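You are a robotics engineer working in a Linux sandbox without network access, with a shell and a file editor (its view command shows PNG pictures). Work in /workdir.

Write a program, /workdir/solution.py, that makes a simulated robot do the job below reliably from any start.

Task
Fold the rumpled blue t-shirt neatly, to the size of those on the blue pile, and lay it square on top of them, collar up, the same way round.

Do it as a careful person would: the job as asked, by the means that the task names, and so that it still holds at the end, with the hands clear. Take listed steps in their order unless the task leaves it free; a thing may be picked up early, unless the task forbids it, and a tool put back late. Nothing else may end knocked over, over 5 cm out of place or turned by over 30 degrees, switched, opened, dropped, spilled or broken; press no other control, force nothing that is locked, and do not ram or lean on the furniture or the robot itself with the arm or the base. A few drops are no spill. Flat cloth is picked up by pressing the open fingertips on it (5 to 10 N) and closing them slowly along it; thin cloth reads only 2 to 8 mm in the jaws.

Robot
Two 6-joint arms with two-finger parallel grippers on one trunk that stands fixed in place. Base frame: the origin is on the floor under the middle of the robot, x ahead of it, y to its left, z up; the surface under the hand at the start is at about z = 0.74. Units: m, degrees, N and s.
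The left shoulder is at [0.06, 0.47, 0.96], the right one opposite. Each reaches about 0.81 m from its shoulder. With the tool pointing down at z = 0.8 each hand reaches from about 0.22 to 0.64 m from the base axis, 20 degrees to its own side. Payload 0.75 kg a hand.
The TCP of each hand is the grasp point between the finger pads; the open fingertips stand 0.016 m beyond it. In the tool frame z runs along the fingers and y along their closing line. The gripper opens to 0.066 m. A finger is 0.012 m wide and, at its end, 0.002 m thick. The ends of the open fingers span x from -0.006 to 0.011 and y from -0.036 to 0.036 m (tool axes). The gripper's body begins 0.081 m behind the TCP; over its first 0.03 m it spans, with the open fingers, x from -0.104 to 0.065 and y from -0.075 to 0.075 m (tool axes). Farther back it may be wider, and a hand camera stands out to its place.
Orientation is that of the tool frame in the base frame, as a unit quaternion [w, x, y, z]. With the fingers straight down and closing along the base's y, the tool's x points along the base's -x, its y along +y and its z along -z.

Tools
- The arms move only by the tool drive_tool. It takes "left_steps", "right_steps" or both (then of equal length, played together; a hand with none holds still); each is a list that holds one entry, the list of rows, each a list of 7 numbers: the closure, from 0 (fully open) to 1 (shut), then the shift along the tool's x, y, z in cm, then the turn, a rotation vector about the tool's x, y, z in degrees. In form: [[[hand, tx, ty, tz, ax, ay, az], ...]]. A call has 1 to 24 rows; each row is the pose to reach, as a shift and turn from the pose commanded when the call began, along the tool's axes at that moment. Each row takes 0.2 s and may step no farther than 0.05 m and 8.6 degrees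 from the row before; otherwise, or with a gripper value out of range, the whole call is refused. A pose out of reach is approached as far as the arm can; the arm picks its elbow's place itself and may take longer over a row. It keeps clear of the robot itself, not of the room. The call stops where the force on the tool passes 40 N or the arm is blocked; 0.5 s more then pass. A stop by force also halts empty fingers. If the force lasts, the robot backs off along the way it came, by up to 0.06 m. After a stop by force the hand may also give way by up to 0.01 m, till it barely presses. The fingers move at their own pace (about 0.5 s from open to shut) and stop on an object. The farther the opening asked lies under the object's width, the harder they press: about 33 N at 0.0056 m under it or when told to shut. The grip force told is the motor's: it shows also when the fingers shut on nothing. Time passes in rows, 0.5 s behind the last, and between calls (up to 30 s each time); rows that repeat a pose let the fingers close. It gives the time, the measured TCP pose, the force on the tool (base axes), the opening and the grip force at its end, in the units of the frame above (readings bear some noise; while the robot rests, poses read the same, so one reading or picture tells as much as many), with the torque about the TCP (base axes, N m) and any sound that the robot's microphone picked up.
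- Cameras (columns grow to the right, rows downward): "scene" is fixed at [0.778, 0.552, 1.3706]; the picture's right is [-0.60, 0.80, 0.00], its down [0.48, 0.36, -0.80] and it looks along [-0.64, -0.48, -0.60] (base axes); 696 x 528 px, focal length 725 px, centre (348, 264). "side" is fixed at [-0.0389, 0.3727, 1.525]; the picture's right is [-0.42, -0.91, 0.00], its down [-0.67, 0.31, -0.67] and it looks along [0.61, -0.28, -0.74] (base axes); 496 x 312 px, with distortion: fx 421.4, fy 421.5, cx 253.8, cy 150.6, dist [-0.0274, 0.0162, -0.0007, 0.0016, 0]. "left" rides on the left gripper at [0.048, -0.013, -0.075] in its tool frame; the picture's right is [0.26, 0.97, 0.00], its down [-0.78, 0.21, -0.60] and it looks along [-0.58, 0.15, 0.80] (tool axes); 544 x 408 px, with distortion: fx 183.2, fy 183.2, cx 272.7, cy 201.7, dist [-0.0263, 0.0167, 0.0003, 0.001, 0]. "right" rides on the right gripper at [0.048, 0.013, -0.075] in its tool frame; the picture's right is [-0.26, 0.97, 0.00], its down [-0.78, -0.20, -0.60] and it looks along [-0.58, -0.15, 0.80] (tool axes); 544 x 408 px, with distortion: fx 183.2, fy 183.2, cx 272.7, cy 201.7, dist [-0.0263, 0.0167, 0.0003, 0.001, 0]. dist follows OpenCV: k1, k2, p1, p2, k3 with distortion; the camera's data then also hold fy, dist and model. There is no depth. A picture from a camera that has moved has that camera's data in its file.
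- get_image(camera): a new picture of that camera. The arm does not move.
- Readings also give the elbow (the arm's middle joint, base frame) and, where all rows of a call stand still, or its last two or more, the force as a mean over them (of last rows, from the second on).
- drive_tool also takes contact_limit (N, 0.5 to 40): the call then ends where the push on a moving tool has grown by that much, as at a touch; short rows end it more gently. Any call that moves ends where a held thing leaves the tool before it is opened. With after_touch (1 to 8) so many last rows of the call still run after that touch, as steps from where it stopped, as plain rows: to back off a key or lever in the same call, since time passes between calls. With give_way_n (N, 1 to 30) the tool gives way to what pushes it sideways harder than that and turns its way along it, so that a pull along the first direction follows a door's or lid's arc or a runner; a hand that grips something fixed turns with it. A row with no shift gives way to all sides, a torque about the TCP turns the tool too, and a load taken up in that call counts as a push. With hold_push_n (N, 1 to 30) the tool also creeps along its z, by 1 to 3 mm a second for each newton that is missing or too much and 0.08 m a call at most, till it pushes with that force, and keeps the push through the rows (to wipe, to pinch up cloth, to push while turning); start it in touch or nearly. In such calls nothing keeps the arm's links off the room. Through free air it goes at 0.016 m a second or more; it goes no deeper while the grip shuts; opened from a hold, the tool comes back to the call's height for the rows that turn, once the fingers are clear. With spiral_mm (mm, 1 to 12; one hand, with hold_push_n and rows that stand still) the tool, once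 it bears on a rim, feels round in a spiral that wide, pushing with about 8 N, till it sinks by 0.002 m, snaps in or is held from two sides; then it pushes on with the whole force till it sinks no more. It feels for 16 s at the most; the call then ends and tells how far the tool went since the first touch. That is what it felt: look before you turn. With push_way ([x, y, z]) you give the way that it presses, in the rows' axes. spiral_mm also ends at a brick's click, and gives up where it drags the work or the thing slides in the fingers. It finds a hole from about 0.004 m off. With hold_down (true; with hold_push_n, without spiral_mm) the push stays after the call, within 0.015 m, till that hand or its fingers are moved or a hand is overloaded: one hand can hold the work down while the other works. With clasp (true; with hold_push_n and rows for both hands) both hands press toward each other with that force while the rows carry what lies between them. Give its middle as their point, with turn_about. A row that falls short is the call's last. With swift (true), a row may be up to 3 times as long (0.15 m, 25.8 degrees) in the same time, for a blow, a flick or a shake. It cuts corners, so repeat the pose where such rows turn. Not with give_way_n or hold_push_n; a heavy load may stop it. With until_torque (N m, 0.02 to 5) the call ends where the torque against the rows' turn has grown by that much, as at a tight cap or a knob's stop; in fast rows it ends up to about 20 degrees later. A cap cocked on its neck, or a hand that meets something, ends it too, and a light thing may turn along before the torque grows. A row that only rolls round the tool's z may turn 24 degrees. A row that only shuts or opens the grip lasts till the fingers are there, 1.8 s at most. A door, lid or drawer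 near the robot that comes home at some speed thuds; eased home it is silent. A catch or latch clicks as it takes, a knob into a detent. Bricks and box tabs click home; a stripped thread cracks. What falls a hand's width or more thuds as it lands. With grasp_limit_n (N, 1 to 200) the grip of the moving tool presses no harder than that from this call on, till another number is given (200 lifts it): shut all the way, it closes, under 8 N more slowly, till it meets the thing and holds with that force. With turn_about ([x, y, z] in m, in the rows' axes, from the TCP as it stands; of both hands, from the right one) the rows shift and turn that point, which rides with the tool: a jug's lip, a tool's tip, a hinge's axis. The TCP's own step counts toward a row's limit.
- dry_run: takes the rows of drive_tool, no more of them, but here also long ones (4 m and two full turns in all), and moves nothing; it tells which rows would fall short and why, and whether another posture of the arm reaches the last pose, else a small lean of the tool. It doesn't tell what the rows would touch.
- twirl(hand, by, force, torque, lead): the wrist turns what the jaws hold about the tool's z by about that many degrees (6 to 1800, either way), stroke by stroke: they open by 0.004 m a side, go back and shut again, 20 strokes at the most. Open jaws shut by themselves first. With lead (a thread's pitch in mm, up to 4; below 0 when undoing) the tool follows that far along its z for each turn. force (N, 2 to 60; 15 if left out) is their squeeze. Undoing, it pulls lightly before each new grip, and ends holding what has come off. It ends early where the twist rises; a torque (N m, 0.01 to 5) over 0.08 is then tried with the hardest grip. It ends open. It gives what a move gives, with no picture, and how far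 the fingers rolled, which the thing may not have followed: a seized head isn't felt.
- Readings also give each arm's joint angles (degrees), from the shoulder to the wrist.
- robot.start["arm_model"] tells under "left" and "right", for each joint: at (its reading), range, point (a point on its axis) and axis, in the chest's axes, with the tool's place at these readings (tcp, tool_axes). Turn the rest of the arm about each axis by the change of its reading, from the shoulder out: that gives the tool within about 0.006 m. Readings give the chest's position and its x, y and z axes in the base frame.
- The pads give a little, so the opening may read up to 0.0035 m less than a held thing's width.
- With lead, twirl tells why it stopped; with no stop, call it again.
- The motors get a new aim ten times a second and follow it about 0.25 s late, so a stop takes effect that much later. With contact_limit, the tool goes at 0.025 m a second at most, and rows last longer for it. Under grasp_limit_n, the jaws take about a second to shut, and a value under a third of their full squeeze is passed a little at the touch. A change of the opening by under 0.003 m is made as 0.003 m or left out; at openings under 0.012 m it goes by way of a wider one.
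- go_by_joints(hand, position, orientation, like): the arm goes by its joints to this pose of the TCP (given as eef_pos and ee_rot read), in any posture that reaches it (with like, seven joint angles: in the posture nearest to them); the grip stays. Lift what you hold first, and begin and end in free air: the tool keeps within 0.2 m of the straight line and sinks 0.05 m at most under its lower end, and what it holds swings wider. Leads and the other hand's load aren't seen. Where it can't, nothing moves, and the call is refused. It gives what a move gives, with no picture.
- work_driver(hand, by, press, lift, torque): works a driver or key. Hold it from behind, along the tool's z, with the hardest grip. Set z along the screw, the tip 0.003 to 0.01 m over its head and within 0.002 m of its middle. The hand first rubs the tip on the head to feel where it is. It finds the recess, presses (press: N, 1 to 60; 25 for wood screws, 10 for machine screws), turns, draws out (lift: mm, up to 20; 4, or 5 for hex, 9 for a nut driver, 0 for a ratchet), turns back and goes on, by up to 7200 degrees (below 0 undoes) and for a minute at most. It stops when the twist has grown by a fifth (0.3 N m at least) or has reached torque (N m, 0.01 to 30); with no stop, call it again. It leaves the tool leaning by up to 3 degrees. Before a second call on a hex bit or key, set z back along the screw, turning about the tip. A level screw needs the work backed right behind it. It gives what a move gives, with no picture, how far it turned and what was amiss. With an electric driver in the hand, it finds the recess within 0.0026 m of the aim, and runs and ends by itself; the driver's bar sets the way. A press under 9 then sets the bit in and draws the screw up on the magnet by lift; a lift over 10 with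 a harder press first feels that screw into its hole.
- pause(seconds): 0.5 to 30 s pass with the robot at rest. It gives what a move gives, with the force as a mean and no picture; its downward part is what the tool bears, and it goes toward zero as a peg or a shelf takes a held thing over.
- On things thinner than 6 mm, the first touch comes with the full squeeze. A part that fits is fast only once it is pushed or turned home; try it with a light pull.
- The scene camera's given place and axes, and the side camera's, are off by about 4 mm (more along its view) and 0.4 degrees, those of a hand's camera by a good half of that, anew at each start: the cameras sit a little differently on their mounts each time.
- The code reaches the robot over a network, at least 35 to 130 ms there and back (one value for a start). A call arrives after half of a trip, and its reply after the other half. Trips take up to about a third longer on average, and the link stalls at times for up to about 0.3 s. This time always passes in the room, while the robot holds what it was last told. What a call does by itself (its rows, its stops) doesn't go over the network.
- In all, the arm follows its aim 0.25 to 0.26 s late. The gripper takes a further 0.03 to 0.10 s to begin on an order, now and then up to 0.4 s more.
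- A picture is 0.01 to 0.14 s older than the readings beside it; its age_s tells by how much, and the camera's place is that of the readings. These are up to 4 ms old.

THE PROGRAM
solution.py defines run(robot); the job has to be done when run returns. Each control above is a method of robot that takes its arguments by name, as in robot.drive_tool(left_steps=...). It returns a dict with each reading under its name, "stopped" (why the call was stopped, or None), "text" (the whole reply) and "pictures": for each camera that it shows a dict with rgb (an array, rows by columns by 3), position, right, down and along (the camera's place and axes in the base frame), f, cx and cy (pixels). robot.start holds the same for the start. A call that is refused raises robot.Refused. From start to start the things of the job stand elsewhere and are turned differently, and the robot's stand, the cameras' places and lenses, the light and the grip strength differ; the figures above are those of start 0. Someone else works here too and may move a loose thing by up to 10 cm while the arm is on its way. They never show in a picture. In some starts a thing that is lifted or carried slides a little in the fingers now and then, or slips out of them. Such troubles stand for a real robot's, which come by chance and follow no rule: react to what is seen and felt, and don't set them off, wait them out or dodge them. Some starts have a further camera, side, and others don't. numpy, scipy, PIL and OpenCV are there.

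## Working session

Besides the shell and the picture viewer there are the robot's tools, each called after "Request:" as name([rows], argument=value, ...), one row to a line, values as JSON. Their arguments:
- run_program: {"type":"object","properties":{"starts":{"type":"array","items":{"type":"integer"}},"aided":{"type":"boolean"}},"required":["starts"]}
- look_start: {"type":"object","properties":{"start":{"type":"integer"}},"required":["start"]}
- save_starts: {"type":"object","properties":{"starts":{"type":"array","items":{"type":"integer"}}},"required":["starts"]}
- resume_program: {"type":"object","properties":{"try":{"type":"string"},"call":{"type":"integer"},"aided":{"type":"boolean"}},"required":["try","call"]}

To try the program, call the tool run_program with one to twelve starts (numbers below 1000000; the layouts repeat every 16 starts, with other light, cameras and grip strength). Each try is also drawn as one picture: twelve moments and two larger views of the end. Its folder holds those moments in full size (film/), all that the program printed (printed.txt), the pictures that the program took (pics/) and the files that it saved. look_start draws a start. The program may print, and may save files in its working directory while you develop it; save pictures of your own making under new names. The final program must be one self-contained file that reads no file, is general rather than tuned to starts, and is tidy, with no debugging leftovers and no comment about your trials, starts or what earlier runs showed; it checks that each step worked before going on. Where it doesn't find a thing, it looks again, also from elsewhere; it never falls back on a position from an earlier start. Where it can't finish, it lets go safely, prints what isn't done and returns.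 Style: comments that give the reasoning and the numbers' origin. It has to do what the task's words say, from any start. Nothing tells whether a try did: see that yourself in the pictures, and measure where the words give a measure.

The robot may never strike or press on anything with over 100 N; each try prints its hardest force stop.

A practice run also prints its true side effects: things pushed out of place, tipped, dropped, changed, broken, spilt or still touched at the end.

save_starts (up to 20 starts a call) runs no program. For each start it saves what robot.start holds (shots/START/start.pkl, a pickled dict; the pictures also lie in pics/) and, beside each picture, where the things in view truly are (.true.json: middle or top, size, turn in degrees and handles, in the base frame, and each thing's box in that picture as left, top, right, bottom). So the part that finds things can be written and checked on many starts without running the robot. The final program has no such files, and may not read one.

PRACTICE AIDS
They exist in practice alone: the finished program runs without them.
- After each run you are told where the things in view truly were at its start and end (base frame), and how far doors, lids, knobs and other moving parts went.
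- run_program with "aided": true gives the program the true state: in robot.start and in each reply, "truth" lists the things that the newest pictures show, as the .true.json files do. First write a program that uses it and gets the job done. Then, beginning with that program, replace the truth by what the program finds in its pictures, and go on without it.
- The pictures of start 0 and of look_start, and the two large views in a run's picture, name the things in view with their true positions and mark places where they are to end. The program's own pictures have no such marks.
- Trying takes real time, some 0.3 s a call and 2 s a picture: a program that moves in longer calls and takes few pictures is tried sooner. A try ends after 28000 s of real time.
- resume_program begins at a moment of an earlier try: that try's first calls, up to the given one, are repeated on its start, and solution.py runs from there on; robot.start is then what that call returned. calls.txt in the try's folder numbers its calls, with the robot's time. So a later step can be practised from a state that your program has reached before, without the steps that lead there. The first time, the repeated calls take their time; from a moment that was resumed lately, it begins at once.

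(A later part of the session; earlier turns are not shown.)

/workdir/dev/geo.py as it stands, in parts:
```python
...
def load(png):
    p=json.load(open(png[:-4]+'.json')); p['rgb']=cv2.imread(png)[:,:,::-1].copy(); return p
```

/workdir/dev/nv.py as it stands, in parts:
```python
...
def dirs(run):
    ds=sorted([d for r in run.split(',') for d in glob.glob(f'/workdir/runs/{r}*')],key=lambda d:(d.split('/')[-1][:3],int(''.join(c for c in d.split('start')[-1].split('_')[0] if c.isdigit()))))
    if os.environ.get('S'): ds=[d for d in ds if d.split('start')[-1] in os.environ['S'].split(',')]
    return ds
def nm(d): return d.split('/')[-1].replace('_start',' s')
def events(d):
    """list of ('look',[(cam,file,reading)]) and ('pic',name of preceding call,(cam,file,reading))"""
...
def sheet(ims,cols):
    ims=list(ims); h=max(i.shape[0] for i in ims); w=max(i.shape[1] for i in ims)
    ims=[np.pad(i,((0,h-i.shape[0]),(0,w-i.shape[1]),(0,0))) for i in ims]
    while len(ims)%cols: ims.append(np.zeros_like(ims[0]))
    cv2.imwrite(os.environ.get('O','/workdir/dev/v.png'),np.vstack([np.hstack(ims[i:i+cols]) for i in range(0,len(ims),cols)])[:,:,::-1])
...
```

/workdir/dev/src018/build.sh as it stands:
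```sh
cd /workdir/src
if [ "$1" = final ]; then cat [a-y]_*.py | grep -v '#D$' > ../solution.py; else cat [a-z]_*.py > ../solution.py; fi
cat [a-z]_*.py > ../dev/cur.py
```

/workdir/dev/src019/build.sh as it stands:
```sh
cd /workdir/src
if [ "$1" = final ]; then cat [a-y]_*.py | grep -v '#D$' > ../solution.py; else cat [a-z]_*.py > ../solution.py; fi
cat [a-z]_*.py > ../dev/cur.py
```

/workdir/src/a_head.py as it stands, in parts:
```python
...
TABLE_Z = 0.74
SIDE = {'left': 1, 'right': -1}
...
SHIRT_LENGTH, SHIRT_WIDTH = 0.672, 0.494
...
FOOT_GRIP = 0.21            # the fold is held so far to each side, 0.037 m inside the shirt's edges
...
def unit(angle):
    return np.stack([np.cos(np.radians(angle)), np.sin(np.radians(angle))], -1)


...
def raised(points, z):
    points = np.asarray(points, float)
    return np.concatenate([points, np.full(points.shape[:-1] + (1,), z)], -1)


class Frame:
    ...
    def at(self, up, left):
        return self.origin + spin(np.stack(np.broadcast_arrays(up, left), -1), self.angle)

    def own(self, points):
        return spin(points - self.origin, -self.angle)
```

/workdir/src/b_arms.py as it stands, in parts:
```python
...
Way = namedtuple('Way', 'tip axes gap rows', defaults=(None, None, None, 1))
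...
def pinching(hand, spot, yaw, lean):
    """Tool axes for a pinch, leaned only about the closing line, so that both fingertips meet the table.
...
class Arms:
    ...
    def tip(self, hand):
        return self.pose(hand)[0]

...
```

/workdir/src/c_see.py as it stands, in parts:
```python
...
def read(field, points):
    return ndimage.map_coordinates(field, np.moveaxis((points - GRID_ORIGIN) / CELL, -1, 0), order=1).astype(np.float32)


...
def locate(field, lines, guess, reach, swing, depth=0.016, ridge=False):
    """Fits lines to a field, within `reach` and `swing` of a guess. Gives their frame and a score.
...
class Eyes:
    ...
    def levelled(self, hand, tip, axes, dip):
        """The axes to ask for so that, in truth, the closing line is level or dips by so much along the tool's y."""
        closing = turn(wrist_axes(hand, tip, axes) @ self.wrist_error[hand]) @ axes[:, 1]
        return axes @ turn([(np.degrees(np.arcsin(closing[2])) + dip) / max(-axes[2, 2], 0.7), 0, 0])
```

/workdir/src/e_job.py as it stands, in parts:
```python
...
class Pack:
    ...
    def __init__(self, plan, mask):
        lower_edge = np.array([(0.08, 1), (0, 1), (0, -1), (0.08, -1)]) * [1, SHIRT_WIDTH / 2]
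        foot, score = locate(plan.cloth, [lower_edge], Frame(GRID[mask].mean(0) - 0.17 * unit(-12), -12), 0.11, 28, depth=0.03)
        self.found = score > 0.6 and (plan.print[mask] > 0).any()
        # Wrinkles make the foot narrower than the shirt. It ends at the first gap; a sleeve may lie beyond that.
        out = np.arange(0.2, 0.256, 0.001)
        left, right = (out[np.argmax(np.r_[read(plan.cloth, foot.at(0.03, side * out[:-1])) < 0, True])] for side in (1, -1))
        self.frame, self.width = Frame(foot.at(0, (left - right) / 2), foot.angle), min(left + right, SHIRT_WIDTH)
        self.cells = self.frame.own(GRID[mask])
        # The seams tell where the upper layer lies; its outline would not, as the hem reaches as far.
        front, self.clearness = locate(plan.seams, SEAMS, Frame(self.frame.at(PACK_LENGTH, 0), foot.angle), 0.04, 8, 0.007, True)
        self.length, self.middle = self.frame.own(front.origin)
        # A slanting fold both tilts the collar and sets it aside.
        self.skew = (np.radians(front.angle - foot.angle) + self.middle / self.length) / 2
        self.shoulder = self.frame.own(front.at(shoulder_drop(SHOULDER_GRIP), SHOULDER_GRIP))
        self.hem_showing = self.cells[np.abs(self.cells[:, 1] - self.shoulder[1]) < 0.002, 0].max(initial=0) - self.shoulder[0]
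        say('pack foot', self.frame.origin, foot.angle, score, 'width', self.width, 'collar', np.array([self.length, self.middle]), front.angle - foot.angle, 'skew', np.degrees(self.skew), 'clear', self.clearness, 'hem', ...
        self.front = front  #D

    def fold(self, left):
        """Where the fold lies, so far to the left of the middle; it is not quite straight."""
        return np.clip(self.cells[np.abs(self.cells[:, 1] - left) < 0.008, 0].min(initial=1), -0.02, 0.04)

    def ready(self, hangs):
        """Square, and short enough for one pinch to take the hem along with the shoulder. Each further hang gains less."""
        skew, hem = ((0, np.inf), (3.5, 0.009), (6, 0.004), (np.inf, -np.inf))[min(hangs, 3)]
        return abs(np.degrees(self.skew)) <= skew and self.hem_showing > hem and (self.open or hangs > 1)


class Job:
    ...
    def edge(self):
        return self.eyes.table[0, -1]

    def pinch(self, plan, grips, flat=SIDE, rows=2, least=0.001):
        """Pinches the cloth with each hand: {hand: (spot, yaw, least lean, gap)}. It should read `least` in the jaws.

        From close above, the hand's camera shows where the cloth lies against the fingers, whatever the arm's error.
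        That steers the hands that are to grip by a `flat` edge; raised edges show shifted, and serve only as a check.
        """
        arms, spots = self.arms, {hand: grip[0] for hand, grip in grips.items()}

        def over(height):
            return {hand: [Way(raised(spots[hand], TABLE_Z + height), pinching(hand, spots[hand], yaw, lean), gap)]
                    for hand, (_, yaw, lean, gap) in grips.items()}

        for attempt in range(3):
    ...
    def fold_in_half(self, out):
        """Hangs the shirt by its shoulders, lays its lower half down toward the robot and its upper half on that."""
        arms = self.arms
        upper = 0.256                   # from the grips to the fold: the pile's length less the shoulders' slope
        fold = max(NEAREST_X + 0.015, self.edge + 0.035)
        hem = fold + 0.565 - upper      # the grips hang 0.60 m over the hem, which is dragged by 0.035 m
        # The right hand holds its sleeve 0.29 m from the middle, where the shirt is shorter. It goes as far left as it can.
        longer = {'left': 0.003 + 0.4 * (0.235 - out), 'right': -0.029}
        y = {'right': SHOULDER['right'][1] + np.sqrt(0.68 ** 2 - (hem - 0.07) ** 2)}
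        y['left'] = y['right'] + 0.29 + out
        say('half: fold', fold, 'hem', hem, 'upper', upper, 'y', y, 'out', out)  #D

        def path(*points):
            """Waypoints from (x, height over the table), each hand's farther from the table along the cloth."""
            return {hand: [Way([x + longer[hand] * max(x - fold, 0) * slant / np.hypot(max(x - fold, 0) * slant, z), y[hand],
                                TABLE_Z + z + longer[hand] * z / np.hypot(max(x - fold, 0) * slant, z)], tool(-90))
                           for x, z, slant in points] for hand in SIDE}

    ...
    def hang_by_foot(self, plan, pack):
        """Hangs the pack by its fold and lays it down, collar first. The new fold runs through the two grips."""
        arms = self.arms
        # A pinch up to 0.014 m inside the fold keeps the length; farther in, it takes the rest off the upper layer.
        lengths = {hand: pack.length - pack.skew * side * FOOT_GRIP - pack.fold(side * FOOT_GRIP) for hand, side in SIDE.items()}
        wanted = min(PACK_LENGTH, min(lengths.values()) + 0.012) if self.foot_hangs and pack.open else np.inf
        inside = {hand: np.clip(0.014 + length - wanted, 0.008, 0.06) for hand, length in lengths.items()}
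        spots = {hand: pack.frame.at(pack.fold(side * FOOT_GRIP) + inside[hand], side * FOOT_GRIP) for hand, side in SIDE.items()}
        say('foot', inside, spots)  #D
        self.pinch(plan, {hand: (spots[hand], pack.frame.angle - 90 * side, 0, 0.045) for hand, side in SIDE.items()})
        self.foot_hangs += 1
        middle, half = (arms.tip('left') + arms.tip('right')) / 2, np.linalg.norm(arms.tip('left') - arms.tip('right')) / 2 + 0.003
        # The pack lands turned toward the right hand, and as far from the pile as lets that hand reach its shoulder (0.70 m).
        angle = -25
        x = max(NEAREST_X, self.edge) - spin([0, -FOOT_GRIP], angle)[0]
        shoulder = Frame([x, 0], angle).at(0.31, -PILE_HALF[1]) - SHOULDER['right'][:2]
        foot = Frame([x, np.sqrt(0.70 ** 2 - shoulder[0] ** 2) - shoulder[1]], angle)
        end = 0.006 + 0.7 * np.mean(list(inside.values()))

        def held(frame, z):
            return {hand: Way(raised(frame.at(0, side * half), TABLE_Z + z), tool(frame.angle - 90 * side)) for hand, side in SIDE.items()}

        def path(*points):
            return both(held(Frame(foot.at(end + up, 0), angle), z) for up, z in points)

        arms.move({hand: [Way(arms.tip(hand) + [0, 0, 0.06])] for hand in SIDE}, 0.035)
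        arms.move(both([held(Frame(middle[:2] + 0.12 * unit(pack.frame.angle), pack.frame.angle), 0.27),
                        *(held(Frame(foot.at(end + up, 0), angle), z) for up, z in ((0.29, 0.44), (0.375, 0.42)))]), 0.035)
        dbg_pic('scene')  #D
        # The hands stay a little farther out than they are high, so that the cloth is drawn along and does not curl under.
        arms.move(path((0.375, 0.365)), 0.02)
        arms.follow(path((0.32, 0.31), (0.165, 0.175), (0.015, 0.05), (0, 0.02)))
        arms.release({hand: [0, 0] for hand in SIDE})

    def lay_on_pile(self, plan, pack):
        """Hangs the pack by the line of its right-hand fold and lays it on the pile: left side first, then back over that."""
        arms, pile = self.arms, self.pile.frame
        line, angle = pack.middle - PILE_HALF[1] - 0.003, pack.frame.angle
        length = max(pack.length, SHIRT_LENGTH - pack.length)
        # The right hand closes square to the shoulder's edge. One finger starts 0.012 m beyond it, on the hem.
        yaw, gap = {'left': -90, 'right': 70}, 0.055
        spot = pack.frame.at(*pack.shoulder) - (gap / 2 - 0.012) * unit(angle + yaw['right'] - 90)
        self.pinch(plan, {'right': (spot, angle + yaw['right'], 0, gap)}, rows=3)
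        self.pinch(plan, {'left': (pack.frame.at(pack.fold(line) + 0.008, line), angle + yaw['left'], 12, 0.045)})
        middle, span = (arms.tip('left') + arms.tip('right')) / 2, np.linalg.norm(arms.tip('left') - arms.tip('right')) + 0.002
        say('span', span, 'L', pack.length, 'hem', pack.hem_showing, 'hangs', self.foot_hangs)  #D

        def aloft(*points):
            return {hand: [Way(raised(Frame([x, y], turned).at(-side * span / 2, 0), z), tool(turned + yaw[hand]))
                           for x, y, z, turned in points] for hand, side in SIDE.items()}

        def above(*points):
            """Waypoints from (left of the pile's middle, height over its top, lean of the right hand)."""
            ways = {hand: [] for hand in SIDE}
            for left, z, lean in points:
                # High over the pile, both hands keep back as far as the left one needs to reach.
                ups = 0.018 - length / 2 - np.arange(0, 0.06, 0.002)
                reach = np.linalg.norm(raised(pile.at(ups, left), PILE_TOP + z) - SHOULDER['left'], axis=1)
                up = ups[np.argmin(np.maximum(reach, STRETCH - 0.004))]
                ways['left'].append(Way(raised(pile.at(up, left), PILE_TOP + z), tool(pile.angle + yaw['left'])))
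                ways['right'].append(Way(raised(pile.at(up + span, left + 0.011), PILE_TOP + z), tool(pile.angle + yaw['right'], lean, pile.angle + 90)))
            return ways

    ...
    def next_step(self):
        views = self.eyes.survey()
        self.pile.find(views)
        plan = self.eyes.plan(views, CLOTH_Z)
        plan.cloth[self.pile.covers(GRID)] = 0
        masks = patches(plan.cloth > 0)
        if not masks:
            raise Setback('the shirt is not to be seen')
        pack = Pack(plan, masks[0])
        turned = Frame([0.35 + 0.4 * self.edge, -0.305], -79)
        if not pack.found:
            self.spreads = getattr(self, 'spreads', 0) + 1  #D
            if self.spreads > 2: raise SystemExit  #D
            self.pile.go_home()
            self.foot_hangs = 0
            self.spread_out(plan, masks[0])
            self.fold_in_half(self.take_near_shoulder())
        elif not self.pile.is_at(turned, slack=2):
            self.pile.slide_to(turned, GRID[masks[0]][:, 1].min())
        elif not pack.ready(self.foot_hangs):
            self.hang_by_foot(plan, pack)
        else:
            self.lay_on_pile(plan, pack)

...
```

View /workdir/dev/v.png

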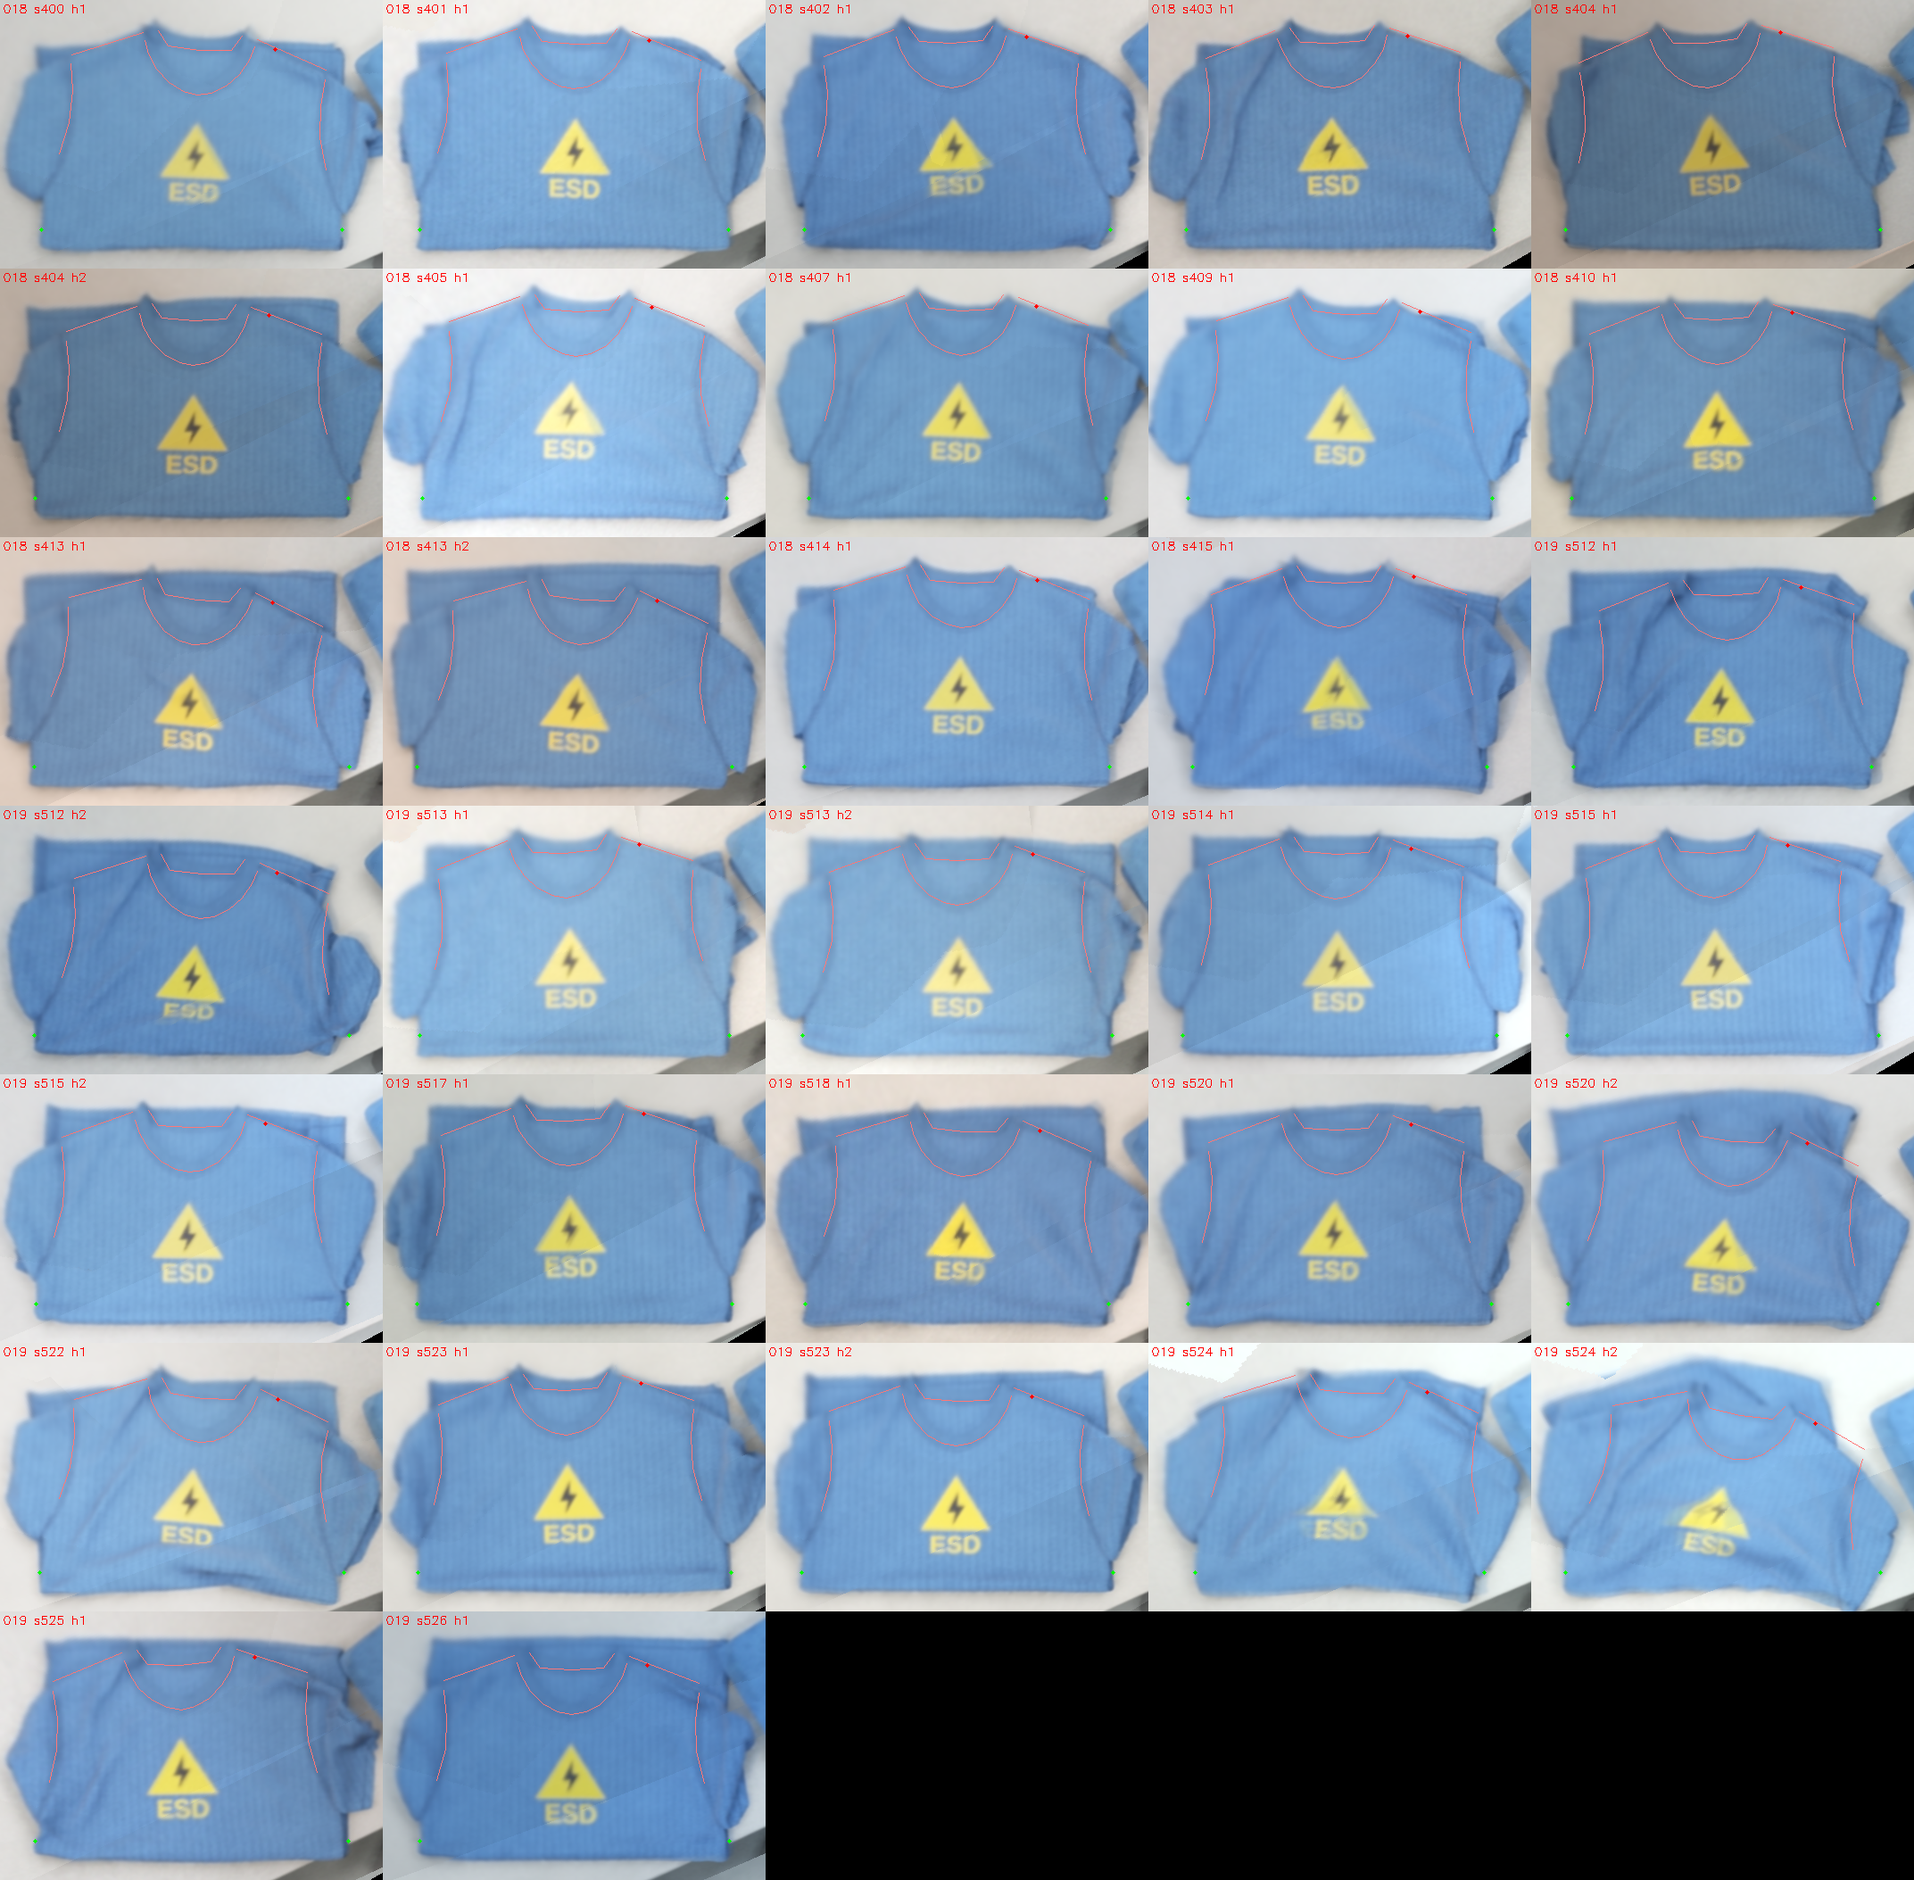

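```bash
cd /workdir; python - <<'EOF'
def sub(f,a,b):
    s=open('src/'+f).read(); assert s.count(a)==1,(f,a,s.count(a)); open('src/'+f,'w').write(s.replace(a,b))
f='e_job.py'
sub(f,"front, self.clearness = locate(","front, clearness = locate(")
sub(f,"'clear', self.clearness","'clear', clearness")
sub(f,"""        self.length, self.middle = self.frame.own(front.origin)
""","""        self.open = clearness > 0.23     # about 0.5 with the collar in view, 0.1 while it lies doubled over the print
        self.length, self.middle = self.frame.own(front.origin)
""")
sub(f,'''        """Square, and short enough for one pinch to take the hem along with the shoulder. Each further hang gains less."""
        skew, hem = ((0, np.inf), (3.5, 0.009), (6, 0.004), (np.inf, -np.inf))[min(hangs, 3)]
        return abs(np.degrees(self.skew)) <= skew and self.hem_showing > hem and (self.open or hangs > 1)
''','''        """Square, smooth, and short enough for one pinch to take the hem along with the shoulder. Each further hang gains less."""
        skew, wrinkled, hem = ((0, 0, np.inf), (3, 0.018, 0.01), (4.5, 0.025, 0.005), (np.inf, np.inf, -np.inf))[min(hangs, 3)]
        return (abs(np.degrees(self.skew)) <= skew and self.width > SHIRT_WIDTH - wrinkled and self.hem_showing > hem
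                and (self.open or hangs > 2))
''')
sub(f,"def pinch(self, plan, grips, flat=SIDE, rows=2, least=0.001):","def pinch(self, plan, grips, flat=SIDE, rows=2, dip=0, least=0.001):")
sub(f,"""            return {hand: [Way(raised(spots[hand], TABLE_Z + height), pinching(hand, spots[hand], yaw, lean), gap)]
                    for hand, (_, yaw, lean, gap) in grips.items()}
""","""            tips = {hand: raised(spots[hand], TABLE_Z + height) for hand in grips}
            return {hand: [Way(tips[hand], self.eyes.levelled(hand, tips[hand], pinching(hand, spots[hand], yaw, lean), dip), gap)]
                    for hand, (_, yaw, lean, gap) in grips.items()}
""")
sub(f,"""        # The right hand holds its sleeve 0.29 m from the middle, where the shirt is shorter. It goes as far left as it can.
        longer = {'left': 0.003 + 0.4 * (0.235 - out), 'right': -0.029}
""","""        # The right hand holds its sleeve about 0.31 m from the middle, where the shirt is shorter. It goes as far left as it
        # can. The hands part 0.01 m more than the cloth is long, as the least slack lets it sag and wrinkle.
        longer = {'left': 0.003 + 0.4 * (0.235 - out), 'right': -0.037}
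""")
sub(f,"y['right'] + 0.29 + out","y['right'] + 0.32 + out")
sub(f,"""        spots = {hand: pack.frame.at(pack.fold(side * FOOT_GRIP) + inside[hand], side * FOOT_GRIP) for hand, side in SIDE.items()}
""","""        wrinkled = (SHIRT_WIDTH - pack.width) / 2
        spots = {hand: pack.frame.at(pack.fold(side * FOOT_GRIP) + inside[hand], side * (FOOT_GRIP - wrinkled))
                 for hand, side in SIDE.items()}
""")
sub(f,"""        middle, half = (arms.tip('left') + arms.tip('right')) / 2, np.linalg.norm(arms.tip('left') - arms.tip('right')) / 2 + 0.003
        # The pack lands turned toward the right hand, and as far from the pile as lets that hand reach its shoulder (0.70 m).
        angle = -25
""","""        # The hands part by what the wrinkles hold, and by 0.016 m to make up for their lag; the knit gives 2 N for each 0.01 m.
        middle = (arms.tip('left') + arms.tip('right')) / 2
        half = np.linalg.norm(arms.tip('left') - arms.tip('right')) / 2 + wrinkled + 0.008
        # The pack lands turned toward the right hand, and as far from the pile as lets that hand reach its shoulder (0.685 m).
        angle = -21
""")
sub(f,"np.sqrt(0.70 ** 2 - shoulder[0] ** 2)","np.sqrt(0.685 ** 2 - shoulder[0] ** 2)")
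sub(f,"((0.29, 0.44), (0.375, 0.42))","((0.29, 0.44), (0.37, 0.415))")
sub(f,"path((0.375, 0.365))","path((0.37, 0.365))")
sub(f,"""        # The right hand closes square to the shoulder's edge. One finger starts 0.012 m beyond it, on the hem.
        yaw, gap = {'left': -90, 'right': 70}, 0.055
        spot = pack.frame.at(*pack.shoulder) - (gap / 2 - 0.012) * unit(angle + yaw['right'] - 90)
        self.pinch(plan, {'right': (spot, angle + yaw['right'], 0, gap)}, rows=3)
""","""        # The right hand closes square to the shoulder's edge. The inner finger starts 0.02 m inside it; the outer one
        # stands lower by a layer's thickness and sweeps the hem in, so that both layers are held.
        yaw, gap = {'left': -90, 'right': 70}, 0.055
        spot = pack.frame.at(*pack.shoulder) + (gap / 2 - 0.02) * unit(angle + yaw['right'] - 90)
        self.pinch(plan, {'right': (spot, angle + yaw['right'], 0, gap)}, rows=3, dip=-3)
""")
sub(f,"arms.tip('right')) + 0.002\n","arms.tip('right')) + 0.014\n")
sub(f,"ups = 0.018 - length / 2","ups = 0.009 - length / 2")
sub(f,"left + 0.011)","left + 0.005)")
sub(f,"0.35 + 0.4 * self.edge, -0.305]","0.35 + 0.4 * self.edge, -0.315]")
EOF
bash src/build.sh; cat dev/mock2.py | head -60; python dev/mock2.py 0 14 109 2>&1 | tail -40
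```

```text
import sys,pickle,json,os,numpy as np
src=open('/workdir/dev/mock.py').read(); exec(src[:src.index("EV={}")])
os.makedirs('/tmp/mock',exist_ok=True); os.chdir('/tmp/mock')
for n in sys.argv[1:] or ['0']:
    if os.path.exists('dbg.txt'): os.remove('dbg.txt')
    g={}; argv=sys.argv; exec(compile(open('/workdir/dev/nv.py').read().replace("exec(open('/workdir/dev/cur.py').read())",""),'nv','exec').co_consts and open('/workdir/dev/cur.py').read(),g)
    keep=g['say']; exec(open('/workdir/dev/nv.py').read().replace("exec(open('/workdir/dev/cur.py').read())",""),g); g['say']=keep
    d=g['glob'].glob(f'/workdir/runs/01[23]_start{n}')[0]; L=[x for k,x in g['events'](d) if k=='look']; e=g['E'](); V0=e.group(L[0]); V1=e.group(L[1])
    GRID,Frame,cv2=g['GRID'],g['Frame'],g['cv2']; S={'stage':0}
    def fill(img,pts): cv2.fillPoly(img,[np.round((pts-g['GRID_ORIGIN'])/0.002)[:,::-1].astype(np.int32)],1)
    class P: pass
    real_plan=g['Eyes'].plan
    def plan(self,views,z):
        job=g['Logged'].job
        if S['stage']==0: return real_plan(self,[v for v in V0 if v.hand in {w.hand for w in views}],z)
        if S['stage']==1: return real_plan(self,V1,z)
        p=P(); p.cloth=-np.ones(GRID.shape[:2],np.float32); p.print=p.cloth.copy(); f=job.pile.frame
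        fill(p.cloth,f.at(*job.pile.outline.T)); fill(p.print,f.at(*(g['PRINT']+[0.177,0]).T))
        if not job.pile.laden:
            k=S['pack']; top=g['neckline'](-0.3,0.3); top[:,0]=np.minimum(top[:,0],0 if S['stage']>2 else -0.07)
            fill(p.cloth,k.at(*np.r_[top,[(-0.24,0.3),(-0.24,0.247),(-0.342,0.247),(-0.342,-0.247),(-0.24,-0.247),(-0.24,-0.3)]].T)); fill(p.print,k.at(*(g['PRINT']-[0.005,0]).T)); S['stage']>2 and fill(p.cloth,k.at(*np.array([(-0.012,0.247),(-0.1,0.247),(-0.1,-0.247),(-0.012,-0.247)]).T))
        return p
    g['Eyes'].plan=plan; g['drift']=lambda *a:(np.zeros(2),1.0); g['calibrate']=lambda v,t,d:t.update(e.table)
    def view(self,hand,white=None):
        v=P(); v.hand=hand; v.wrist=np.eye(3); v.error=np.zeros(3); self.white[hand]=1; return v
    g['Eyes'].view=view
    def wrap(name,stage,dx=None):
        f=getattr(g['Job'],name)
        def w(self,*a):
            r=f(self,*a); S['stage']=stage
            if dx is not None:
                m=(self.arms.tip('left')+self.arms.tip('right'))/2; d_=self.arms.tip('left')-self.arms.tip('right'); a_=g['heading'](d_)-90; S['pack']=Frame(m[:2]+dx*g['unit'](a_)+[0,0.025 if stage==2 else 0],a_)
            return r
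        setattr(g['Job'],name,w)
    wrap('spread_out',1); wrap('fold_in_half',2,0.08); wrap('hang_by_foot',3,0.332)
    m=M(int(n)%16); g['run'](m)
    print(n,'t',round(m.t,1)); print(''.join(l[:170].rstrip()+'\n' for l in open('dbg.txt') if ('!!' in l or 'SETB' in l or (os.environ.get('V') and l[0] not in ' ['))),end='')
Traceback (most recent call last):
  File "/workdir/dev/mock2.py", line 36, in <module>
    m=M(int(n)%16); g['run'](m)
                    ~~~~~~~~^^^
  File "<string>", line 1040, in run
  File "<string>", line 1025, in attempt
  File "<string>", line 993, in next_step
  File "<string>", line 750, in __init__
AttributeError: 'P' object has no attribute 'seams'
```

```bash
cd /workdir; python - <<'EOF'
s=open('dev/mock2.py').read()
s=s.replace("f=job.pile.frame\n","f=job.pile.frame; p.seams=0*p.cloth\n")
s=s.replace("        return p\n    g['Eyes'].plan","            if S['stage']>2:\n                for l in g['SEAMS']: cv2.polylines(p.seams,[np.round((k.at(*l.T)-g['GRID_ORIGIN'])/0.002)[:,::-1].astype(np.int32)],False,1,3)\n        return p\n    g['Eyes'].plan")
s=s.replace("(-0.342,0.247),(-0.342,-0.247)","(-0.342,0.247),(-0.342,-0.247)")
open('dev/mock2.py','w').write(s)
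EOF
V=1 python dev/mock2.py 0 2>&1 | tail -40;  python dev/mock2.py 14 109 2>&1 | tail -40
```

```text
variant 7
pile [ 0.462 -0.285] 1.5 score 0.8999394
pack foot [0.294 0.208] 4.0 0.4208081 width 0.494 collar [ 0.324 -0.033] 1.5 skew -2.132 clear 0.04899509 hem -0.069 foot [-0.004, 0.04, 0.04, -0.003, 0.001]
marks 0.046 [0.497 0.478] [ 0.361 -0.038] 0.533
pinch left [0.495 0.472] shift [0. 0.] agree 1.0
pinch right [ 0.361 -0.038] shift [0. 0.] agree 1.0
neckline [ 0.547 -0.064] -86.0 0.7911174
pinch left [ 0.307 -0.003] shift [0. 0.] agree 1.0
half: fold 0.29 hem 0.599 upper 0.256 y {'right': -0.04273076403747461, 'left': 0.5122692359625254} out 0.235
pile [ 0.462 -0.285] 1.5 score 0.95863855
pack foot [0.288 0.278] -4.0 0.99113995 width 0.494 collar [ 0.284 -0.042] -10.0 skew -9.249 clear 0.0 hem 0.033 foot [0.0, 0.0, -0.0, -0.001, -0.001]
push (array([0.1  , 0.137]), array([ 0., -1.]), 0.06999999999999999) goal [ 0.447 -0.315] -79.0 limit -0.038
pile [ 0.448 -0.353] -25.894 score 0.9637013
push (array([-0.1  , -0.137]), array([0., 1.]), 0.07999999999999999) goal [ 0.447 -0.315] -79.0 limit -0.038
pile [ 0.5   -0.294] -57.201 score 0.9584469
push (array([0.1  , 0.137]), array([ 0., -1.]), 0.06) goal [ 0.447 -0.315] -79.0 limit -0.038
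pile [ 0.444 -0.315] -80.681 score 0.95260125
push None goal [ 0.447 -0.315] -79.0 limit -0.038
pile [ 0.444 -0.315] -80.681 score 0.95260125
pack foot [0.288 0.278] -4.0 0.99113995 width 0.494 collar [ 0.284 -0.042] -10.0 skew -9.249 clear 0.0 hem 0.033 foot [0.0, 0.0, -0.0, -0.001, -0.001]
foot {'left': 0.008, 'right': 0.008} {'left': array([0.31 , 0.487]), 'right': array([0.28 , 0.068])}
pinch left [0.31  0.487] shift [0. 0.] agree 1.0
pinch right [0.28  0.068] shift [0. 0.] agree 1.0
pile [ 0.444 -0.315] -80.681 score 0.79997325
pack foot [0.351 0.203] -21.0 0.9923672 width 0.494 collar [0.343 0.   ] 0.0 skew 0.0 clear 0.8787384 hem 0.015 foot [0.001, 0.001, 0.001, 0.001, 0.001]
pinch right [ 0.611 -0.026] shift [0. 0.] agree 1.0
pinch left [0.309 0.069] shift [0. 0.] agree 1.0
span 0.33 L 0.343 hem 0.015 hangs 1
laid on [ 0.444 -0.315] -80.681
stack [ 0. -0.] 0.0 0.9572582 overhang 0.002
push (array([ 0.1  , -0.137]), array([0., 1.]), 0.09) goal [ 0.462 -0.285] 1.5 limit inf
pile [ 0.523 -0.275] -45.461 score 0.9740759
push (array([0.184, 0.06 ]), array([-1.,  0.]), 0.049999999999999996) goal [ 0.462 -0.285] 1.5 limit inf
pile [ 0.485 -0.243] -33.72 score 0.9718647
push (array([-0.1  ,  0.137]), array([ 0., -1.]), 0.06999999999999999) goal [ 0.462 -0.285] 1.5 limit inf
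pile [ 0.461 -0.309] -6.327 score 0.95692253
push (array([ 0.1  , -0.137]), array([0., 1.]), 0.02) goal [ 0.462 -0.285] 1.5 limit inf
pile [ 0.462 -0.289] 1.5 score 0.96456575
push None goal [ 0.462 -0.285] 1.5 limit inf
stack [-0.  0.] 0.0 0.9597064 overhang 0.001
The shirt lies folded on the pile.
14 t 232.0
The shirt lies folded on the pile.
109 t 258.2
```

```bash
cd /workdir; cat > dev/t17.py <<'EOF'
exec(open('/workdir/dev/nv.py').read())
ims=[]
for d in dirs(sys.argv[1]):
    for cam in sys.argv[2].split(','):
        its=[it for k,g in events(d) if k=='lay_on_pile' for it in g if it[0]==cam]
        for i in map(int,sys.argv[3].split(',')):
            if len(its)>i:
                im=load(its[i][1])['rgb'].copy(); f=450/im.shape[1]; im=cv2.resize(im,None,fx=f,fy=f,interpolation=cv2.INTER_AREA); cv2.putText(im,nm(d)+' '+cam,(3,14),0,0.5,(255,0,0),1); ims.append(im)
sheet(ims,4)
EOF
python dev/t17.py 019 scene,side 1
```

```text
(no output)
```

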